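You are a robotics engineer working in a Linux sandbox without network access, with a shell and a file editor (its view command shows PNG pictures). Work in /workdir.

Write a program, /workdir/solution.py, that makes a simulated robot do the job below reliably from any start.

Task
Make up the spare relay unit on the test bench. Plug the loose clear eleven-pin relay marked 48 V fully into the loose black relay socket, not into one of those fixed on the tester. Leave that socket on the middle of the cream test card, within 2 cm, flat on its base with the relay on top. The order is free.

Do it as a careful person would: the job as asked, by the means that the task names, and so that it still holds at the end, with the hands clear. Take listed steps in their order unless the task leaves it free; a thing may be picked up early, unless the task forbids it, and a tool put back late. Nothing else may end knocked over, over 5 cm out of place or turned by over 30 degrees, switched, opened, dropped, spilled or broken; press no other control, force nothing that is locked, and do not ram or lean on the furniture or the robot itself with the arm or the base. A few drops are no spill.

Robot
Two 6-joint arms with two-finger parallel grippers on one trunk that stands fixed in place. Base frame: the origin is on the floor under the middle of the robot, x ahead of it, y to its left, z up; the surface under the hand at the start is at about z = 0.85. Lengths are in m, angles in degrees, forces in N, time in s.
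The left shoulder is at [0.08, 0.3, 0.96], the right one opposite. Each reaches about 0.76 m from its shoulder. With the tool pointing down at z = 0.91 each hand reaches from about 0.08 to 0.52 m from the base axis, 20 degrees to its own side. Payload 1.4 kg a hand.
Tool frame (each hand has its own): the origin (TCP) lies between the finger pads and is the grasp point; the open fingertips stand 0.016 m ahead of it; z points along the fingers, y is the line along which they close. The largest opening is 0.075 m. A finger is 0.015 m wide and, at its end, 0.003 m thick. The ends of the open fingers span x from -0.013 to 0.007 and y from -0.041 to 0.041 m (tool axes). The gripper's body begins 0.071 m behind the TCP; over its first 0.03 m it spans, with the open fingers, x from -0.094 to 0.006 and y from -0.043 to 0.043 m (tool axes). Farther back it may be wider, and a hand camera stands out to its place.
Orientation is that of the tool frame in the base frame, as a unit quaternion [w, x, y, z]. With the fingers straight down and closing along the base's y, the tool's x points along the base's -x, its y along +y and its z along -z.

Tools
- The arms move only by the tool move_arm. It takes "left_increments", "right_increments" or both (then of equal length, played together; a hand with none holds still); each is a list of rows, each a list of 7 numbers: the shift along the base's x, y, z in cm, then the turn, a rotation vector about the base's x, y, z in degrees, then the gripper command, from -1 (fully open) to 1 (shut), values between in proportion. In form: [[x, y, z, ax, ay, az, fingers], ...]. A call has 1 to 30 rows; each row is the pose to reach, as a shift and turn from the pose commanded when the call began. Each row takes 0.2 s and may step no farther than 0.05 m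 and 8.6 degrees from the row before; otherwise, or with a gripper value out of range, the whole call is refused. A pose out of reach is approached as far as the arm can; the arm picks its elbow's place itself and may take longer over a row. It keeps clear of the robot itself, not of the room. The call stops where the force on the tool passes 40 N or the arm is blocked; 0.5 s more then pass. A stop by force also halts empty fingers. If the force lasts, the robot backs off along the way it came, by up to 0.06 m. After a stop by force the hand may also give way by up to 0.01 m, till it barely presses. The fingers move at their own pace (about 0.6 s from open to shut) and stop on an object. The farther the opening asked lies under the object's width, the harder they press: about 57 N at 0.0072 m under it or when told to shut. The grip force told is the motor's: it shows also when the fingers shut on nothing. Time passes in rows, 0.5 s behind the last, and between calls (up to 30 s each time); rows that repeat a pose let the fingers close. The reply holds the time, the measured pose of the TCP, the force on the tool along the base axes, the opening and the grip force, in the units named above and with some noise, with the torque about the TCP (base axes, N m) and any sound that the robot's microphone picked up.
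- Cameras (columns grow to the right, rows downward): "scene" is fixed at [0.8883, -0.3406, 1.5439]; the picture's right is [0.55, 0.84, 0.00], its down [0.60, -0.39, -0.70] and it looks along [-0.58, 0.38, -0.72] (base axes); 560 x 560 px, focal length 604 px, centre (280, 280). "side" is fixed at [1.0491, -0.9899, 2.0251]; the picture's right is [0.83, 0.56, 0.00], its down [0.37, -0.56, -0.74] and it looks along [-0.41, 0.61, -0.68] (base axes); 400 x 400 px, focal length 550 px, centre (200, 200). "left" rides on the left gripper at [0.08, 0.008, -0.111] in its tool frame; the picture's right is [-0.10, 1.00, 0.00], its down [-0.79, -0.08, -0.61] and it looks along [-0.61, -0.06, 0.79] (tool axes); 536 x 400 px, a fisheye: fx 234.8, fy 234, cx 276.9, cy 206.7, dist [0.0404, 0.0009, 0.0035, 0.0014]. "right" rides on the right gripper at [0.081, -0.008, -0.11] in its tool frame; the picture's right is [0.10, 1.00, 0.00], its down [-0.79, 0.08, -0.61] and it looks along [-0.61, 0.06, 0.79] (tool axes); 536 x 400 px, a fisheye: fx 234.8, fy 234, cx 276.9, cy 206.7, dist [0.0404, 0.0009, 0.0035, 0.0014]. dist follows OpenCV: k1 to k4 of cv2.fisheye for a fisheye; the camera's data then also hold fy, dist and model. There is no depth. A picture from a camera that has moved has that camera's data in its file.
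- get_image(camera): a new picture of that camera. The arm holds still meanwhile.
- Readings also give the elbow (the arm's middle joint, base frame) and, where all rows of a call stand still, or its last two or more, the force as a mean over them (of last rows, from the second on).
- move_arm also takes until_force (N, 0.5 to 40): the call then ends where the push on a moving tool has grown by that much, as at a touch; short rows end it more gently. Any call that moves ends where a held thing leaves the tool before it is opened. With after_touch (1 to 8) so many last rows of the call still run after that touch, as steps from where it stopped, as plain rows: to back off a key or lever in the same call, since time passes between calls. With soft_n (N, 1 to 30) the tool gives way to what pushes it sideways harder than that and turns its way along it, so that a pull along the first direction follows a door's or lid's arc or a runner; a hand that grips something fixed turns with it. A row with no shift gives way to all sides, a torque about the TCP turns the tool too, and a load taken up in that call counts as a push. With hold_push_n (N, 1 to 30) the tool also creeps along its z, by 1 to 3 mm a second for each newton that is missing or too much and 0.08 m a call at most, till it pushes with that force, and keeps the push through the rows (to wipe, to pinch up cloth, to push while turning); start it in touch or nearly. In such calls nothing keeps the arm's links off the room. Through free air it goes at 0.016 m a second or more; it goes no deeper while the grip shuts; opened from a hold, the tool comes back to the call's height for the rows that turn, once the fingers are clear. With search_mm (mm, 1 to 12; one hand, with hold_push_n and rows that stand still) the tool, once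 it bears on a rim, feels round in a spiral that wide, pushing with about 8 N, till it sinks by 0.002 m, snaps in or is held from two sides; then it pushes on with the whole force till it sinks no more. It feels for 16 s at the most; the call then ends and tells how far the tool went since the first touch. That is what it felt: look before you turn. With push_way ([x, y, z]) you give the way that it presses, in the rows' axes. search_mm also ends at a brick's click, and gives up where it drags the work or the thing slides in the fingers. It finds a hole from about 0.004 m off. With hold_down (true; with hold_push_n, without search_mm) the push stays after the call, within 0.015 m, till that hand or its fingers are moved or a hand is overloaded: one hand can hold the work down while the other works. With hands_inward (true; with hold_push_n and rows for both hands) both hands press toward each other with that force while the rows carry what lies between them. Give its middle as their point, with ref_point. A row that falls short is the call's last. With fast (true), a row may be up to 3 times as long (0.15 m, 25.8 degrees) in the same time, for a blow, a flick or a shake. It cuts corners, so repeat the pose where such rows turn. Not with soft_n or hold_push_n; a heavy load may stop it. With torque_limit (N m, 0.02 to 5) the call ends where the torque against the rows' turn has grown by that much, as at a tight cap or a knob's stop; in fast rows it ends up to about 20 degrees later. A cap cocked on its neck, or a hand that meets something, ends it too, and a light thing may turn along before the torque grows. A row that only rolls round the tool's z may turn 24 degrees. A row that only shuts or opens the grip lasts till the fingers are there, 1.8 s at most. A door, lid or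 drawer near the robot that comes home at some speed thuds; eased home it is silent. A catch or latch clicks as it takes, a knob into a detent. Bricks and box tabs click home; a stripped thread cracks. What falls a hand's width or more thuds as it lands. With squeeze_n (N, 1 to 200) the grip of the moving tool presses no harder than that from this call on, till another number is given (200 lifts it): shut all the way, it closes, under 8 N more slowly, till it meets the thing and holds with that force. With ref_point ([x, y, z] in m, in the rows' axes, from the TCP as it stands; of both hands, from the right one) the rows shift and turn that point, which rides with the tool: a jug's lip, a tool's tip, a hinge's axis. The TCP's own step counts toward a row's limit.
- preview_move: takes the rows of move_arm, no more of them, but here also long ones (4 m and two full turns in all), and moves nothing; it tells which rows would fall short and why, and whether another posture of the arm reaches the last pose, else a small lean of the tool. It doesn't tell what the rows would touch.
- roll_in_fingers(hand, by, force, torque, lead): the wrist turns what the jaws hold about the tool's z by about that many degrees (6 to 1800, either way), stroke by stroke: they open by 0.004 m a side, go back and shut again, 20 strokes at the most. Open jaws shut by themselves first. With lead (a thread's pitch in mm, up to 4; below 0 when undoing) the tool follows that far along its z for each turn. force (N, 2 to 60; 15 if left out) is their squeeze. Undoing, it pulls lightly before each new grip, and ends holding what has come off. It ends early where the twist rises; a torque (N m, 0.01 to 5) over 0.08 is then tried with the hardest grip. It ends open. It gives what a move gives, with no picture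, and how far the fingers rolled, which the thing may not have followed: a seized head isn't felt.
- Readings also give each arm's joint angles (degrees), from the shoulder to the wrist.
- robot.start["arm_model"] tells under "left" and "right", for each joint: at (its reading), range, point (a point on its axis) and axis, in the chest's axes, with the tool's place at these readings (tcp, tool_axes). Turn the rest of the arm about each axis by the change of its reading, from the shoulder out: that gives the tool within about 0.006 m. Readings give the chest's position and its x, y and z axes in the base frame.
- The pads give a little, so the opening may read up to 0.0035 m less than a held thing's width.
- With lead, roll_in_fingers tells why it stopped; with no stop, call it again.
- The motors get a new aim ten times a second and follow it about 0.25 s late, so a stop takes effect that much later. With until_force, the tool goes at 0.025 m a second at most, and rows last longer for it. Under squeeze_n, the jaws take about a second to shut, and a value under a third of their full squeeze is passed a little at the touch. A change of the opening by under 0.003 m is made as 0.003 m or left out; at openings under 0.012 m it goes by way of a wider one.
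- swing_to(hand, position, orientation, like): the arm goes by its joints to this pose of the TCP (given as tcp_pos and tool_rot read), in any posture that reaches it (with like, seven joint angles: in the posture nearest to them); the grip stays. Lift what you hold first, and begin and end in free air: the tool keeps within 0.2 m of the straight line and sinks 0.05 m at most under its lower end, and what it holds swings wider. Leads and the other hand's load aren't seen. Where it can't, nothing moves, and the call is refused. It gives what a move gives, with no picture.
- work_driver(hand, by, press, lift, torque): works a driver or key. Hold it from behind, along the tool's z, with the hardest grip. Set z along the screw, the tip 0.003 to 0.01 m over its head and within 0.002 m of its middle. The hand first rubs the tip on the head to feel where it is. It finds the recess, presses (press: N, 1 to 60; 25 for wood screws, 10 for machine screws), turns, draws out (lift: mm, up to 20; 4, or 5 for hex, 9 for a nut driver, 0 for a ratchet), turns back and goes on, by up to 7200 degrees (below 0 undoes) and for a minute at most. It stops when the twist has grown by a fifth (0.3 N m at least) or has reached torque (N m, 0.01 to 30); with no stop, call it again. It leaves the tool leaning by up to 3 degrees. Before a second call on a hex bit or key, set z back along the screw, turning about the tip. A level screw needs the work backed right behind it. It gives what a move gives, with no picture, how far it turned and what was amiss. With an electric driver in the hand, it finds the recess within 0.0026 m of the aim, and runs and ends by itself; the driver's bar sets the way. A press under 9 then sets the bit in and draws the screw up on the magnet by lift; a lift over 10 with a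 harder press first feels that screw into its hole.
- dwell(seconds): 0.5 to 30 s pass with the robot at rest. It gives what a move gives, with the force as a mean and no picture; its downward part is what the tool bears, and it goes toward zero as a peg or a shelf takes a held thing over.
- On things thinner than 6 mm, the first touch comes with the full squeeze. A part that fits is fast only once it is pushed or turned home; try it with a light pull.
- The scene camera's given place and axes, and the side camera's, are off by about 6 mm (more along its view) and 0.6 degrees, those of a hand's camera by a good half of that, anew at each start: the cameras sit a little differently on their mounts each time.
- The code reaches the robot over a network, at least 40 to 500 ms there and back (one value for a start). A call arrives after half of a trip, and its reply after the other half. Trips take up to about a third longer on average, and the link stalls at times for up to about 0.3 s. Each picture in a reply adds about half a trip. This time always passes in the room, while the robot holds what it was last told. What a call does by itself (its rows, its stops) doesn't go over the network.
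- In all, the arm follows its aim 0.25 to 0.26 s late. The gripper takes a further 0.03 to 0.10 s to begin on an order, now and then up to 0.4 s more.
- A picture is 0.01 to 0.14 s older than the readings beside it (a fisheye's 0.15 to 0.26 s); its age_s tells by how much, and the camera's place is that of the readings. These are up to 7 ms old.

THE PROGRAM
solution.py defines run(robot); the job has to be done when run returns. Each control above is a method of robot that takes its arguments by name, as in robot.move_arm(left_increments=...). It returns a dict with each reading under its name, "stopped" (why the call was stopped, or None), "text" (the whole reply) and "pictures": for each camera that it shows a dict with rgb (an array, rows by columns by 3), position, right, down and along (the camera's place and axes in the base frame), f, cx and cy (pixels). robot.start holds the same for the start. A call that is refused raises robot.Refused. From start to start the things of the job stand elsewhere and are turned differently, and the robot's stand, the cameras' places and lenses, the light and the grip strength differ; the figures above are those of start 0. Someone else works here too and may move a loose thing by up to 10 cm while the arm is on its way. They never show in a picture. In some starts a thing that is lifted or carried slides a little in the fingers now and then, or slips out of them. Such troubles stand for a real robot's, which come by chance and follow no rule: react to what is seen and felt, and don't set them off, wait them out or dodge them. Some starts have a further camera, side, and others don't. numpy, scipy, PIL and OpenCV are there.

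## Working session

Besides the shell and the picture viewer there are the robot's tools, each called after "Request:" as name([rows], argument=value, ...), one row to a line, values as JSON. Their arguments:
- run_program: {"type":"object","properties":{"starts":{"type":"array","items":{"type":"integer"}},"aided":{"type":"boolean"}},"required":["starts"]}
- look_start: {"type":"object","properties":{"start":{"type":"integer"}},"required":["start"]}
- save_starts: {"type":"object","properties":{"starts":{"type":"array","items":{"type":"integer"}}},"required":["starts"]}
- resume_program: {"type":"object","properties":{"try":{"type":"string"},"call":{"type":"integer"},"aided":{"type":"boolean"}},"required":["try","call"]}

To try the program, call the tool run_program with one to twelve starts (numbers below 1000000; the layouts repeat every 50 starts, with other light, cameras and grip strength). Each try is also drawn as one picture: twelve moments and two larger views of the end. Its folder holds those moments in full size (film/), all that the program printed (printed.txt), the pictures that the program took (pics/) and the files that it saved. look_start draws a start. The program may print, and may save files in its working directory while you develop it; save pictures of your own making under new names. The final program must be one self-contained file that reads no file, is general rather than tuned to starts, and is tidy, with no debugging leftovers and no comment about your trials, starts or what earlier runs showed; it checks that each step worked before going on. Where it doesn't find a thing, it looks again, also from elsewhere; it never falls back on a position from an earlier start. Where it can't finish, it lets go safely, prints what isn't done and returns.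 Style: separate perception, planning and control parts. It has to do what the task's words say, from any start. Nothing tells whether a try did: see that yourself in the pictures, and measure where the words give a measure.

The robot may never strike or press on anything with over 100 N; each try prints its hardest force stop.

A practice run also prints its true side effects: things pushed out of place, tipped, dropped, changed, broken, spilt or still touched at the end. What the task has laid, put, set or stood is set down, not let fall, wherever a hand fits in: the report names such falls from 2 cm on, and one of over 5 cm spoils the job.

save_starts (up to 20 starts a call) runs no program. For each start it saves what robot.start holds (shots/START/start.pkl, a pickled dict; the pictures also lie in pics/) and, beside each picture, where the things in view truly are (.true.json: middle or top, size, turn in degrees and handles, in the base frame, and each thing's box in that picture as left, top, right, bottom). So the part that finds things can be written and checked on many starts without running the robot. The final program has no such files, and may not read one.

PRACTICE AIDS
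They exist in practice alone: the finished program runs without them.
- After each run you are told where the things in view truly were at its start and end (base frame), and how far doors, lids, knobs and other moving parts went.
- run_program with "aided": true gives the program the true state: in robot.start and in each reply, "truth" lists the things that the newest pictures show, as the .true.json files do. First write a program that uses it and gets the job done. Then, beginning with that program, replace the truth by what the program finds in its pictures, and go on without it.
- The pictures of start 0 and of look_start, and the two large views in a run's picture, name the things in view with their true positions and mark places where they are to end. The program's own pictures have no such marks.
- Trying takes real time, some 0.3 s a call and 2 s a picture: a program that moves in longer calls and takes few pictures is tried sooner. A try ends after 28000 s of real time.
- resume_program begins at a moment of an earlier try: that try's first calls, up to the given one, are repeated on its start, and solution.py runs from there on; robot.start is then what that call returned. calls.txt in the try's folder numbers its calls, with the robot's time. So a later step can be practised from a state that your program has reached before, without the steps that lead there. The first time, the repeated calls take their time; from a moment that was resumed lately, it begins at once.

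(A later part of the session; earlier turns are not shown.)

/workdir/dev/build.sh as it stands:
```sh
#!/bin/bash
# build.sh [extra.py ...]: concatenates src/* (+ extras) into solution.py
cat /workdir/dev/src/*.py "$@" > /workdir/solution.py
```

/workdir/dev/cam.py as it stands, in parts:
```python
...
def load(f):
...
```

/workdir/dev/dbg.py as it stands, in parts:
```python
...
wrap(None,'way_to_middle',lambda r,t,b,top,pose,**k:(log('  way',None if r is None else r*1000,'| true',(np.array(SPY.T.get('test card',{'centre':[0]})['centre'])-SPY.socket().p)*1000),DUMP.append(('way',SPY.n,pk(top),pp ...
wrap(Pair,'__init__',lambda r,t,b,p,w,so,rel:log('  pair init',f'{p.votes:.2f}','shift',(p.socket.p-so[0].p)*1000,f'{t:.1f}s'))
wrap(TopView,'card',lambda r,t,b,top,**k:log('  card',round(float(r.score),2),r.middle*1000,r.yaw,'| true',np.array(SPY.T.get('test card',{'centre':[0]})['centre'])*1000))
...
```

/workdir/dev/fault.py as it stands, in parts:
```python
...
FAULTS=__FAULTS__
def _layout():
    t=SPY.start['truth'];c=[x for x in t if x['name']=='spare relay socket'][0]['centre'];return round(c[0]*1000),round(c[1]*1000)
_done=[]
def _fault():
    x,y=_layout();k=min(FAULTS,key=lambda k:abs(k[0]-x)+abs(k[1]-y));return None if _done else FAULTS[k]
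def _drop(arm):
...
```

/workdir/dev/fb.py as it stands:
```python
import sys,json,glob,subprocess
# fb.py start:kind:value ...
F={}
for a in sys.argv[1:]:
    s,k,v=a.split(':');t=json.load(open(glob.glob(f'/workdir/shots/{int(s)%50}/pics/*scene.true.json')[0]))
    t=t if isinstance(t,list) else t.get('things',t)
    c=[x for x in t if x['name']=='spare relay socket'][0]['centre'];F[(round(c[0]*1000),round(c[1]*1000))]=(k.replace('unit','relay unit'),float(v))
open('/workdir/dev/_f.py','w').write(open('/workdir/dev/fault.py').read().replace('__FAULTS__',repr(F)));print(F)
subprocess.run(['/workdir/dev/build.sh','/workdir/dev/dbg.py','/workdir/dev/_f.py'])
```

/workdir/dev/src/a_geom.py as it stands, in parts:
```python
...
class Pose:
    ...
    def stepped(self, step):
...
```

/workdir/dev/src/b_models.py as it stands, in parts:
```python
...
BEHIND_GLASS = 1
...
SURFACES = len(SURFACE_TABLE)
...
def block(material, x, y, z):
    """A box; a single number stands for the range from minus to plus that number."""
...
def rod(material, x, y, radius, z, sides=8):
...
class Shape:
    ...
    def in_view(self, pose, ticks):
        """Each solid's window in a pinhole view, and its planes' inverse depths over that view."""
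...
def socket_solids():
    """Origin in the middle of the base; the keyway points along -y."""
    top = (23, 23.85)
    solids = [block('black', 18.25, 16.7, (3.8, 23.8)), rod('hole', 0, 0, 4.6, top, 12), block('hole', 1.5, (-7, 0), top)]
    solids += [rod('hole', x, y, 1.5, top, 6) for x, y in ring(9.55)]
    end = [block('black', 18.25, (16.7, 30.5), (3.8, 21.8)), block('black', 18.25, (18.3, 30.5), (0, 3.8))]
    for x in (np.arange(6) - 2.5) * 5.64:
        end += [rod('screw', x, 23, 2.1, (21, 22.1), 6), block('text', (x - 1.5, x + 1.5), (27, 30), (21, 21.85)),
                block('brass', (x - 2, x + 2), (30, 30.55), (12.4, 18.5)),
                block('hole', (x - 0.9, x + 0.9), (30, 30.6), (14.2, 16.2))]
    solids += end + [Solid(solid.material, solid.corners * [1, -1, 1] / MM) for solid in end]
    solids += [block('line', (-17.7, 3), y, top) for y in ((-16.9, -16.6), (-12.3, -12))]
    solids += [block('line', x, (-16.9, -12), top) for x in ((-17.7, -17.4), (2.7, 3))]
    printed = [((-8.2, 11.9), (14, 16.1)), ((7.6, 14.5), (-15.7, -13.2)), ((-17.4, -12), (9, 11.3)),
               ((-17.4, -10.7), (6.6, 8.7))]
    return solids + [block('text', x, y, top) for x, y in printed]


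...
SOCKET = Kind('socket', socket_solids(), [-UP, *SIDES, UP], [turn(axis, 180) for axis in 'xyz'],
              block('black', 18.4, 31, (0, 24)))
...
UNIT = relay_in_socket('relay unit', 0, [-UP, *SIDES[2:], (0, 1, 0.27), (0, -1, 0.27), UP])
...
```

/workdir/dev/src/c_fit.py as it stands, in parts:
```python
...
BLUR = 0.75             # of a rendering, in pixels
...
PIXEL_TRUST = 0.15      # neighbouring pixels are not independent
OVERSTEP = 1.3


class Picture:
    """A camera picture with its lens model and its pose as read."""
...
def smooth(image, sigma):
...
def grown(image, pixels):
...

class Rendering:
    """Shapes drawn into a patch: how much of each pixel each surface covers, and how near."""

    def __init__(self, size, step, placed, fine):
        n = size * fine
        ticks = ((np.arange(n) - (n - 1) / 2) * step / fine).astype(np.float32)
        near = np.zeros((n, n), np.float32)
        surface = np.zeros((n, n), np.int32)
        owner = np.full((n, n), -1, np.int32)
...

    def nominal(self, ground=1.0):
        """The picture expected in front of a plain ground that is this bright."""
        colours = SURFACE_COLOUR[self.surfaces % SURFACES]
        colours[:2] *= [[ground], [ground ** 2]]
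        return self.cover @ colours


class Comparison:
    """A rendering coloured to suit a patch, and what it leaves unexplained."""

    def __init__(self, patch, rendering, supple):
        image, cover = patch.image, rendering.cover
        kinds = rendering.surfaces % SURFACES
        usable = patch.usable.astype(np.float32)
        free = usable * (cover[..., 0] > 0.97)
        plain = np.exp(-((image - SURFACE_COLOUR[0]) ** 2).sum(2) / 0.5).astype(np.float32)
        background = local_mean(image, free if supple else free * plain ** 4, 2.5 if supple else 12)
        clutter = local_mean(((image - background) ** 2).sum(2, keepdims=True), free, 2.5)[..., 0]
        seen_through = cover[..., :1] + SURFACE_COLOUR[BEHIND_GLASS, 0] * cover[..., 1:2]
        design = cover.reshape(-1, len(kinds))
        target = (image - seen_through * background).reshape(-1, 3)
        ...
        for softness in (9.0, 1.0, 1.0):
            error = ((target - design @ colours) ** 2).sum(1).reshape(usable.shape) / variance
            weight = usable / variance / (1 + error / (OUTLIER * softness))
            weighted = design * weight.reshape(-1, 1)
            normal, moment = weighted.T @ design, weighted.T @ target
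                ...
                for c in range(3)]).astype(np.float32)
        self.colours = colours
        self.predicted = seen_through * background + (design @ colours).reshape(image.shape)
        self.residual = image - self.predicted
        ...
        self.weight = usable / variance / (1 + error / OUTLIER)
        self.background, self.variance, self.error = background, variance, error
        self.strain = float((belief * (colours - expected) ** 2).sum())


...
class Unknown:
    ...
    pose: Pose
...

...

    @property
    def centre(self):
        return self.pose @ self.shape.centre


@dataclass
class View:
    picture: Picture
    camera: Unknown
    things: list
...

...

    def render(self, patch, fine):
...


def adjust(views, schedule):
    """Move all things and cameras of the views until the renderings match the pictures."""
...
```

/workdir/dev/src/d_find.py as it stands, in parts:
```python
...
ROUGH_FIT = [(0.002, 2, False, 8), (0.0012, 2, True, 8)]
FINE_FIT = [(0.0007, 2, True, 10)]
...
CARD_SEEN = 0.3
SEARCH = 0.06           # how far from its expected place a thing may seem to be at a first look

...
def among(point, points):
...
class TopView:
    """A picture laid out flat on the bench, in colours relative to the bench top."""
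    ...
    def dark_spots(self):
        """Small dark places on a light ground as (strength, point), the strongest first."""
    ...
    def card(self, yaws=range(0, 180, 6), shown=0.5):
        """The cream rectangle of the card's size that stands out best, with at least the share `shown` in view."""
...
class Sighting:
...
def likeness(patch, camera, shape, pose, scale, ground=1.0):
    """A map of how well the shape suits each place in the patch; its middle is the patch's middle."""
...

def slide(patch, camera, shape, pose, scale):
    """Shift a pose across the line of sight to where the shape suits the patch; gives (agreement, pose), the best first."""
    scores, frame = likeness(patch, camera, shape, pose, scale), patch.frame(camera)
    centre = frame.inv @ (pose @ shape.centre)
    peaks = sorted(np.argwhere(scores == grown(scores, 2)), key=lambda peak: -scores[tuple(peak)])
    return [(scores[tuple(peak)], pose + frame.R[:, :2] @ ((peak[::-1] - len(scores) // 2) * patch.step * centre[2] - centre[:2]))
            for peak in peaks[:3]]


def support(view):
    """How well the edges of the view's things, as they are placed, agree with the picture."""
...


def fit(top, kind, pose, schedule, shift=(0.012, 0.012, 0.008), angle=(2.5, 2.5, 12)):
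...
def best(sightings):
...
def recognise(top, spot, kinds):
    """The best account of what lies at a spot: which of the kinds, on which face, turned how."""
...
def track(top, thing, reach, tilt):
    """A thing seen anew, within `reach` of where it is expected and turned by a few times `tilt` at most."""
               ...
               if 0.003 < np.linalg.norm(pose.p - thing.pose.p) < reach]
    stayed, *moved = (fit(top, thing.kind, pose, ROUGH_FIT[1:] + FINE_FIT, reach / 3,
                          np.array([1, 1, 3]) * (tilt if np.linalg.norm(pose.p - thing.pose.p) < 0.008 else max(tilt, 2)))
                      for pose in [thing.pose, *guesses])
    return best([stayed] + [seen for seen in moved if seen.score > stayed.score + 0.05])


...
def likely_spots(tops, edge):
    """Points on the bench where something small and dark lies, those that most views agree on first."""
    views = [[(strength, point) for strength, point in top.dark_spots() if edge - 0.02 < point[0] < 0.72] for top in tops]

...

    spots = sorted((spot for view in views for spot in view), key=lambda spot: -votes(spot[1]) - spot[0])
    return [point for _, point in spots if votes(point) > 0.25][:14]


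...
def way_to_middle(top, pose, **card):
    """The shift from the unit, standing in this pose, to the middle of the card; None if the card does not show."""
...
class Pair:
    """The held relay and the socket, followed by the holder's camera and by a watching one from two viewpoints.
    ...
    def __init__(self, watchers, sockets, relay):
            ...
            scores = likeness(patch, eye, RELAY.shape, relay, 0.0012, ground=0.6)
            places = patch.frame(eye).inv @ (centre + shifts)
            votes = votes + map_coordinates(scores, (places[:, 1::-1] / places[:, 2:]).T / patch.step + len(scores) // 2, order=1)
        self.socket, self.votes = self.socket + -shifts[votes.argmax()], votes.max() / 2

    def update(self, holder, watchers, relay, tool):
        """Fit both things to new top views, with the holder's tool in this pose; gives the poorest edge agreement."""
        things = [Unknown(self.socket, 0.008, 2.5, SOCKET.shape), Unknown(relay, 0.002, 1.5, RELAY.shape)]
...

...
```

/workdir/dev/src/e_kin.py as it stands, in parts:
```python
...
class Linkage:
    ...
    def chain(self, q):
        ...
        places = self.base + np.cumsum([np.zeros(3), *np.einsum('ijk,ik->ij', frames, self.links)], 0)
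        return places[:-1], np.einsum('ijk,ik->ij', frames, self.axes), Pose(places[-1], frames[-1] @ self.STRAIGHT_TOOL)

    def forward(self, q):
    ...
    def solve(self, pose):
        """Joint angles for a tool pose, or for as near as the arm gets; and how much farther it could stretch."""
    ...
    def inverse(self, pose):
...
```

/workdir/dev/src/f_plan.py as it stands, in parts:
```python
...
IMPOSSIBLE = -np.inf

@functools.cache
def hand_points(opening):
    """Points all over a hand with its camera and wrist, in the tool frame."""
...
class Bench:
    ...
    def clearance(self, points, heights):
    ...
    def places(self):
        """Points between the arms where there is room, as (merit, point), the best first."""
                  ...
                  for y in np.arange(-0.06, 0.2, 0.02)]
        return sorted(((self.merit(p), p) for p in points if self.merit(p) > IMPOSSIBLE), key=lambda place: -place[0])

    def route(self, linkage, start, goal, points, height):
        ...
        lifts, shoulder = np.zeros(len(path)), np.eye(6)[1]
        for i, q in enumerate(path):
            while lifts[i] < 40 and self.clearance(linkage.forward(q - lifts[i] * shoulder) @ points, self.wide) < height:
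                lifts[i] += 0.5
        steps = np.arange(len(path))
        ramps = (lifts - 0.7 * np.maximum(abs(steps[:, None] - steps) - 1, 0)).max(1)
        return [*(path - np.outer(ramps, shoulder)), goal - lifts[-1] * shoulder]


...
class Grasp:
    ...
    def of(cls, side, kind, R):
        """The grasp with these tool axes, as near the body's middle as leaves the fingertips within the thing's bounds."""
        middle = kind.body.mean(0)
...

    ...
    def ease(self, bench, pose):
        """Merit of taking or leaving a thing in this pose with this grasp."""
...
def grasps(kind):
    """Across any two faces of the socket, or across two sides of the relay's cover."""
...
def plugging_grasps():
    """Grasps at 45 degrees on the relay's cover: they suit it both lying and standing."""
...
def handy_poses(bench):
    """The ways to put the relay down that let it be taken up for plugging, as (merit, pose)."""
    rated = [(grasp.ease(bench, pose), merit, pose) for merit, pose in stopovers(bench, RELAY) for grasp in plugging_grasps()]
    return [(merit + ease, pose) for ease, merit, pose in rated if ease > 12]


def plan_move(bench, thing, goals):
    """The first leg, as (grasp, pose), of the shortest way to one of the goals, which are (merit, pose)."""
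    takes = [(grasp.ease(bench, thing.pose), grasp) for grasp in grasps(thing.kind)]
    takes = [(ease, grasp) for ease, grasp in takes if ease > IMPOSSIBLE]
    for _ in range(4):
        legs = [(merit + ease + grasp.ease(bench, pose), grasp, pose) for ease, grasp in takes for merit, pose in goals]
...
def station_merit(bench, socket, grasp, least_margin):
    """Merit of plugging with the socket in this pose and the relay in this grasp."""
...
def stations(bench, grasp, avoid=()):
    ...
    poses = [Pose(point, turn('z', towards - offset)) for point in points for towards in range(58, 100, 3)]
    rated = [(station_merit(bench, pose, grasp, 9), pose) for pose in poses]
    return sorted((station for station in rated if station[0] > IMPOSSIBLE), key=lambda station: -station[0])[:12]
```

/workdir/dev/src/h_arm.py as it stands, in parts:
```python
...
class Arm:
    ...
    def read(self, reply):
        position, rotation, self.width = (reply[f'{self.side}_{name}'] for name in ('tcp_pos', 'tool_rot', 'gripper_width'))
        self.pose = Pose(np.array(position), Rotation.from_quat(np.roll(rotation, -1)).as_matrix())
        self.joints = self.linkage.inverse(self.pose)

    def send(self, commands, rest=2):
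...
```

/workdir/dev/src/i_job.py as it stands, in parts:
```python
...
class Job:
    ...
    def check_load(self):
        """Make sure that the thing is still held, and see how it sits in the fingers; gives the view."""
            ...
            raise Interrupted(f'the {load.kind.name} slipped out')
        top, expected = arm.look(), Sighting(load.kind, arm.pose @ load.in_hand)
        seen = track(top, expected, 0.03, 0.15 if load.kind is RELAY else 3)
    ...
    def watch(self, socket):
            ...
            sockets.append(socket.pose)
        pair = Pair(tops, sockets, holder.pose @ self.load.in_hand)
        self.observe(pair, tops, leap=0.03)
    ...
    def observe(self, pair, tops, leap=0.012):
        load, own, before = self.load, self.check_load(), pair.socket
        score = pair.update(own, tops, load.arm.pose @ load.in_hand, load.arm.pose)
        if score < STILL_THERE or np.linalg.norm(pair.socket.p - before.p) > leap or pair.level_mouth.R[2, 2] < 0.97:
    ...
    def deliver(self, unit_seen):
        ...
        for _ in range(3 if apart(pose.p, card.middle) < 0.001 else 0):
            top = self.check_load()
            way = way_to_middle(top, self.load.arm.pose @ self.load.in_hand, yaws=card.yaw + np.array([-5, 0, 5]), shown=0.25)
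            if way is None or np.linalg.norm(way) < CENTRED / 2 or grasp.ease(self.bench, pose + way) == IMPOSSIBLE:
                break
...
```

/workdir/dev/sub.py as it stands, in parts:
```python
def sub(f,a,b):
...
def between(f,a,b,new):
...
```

View /workdir/runs/033_start3/film.png

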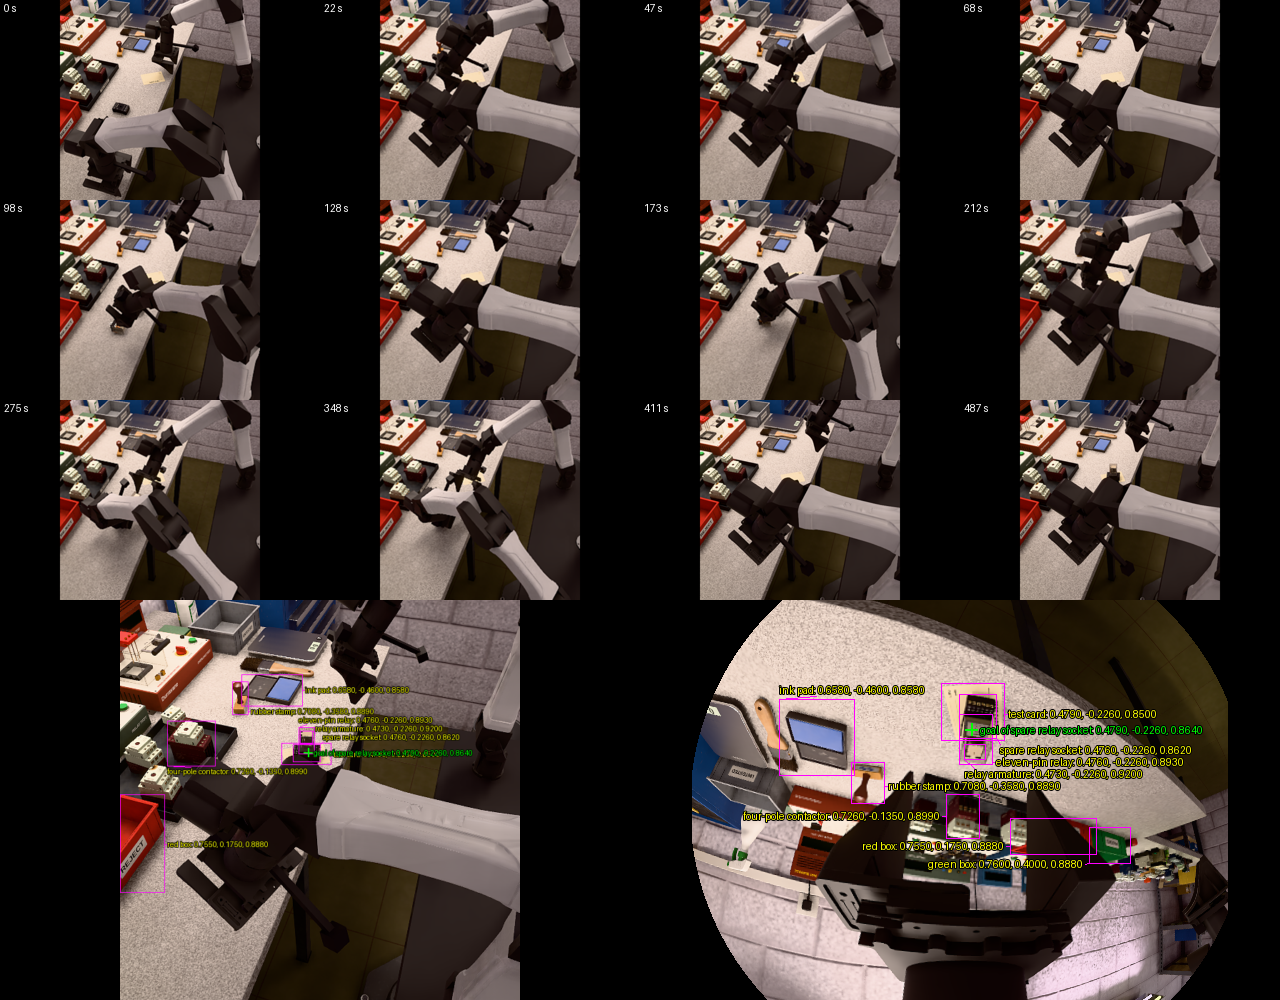

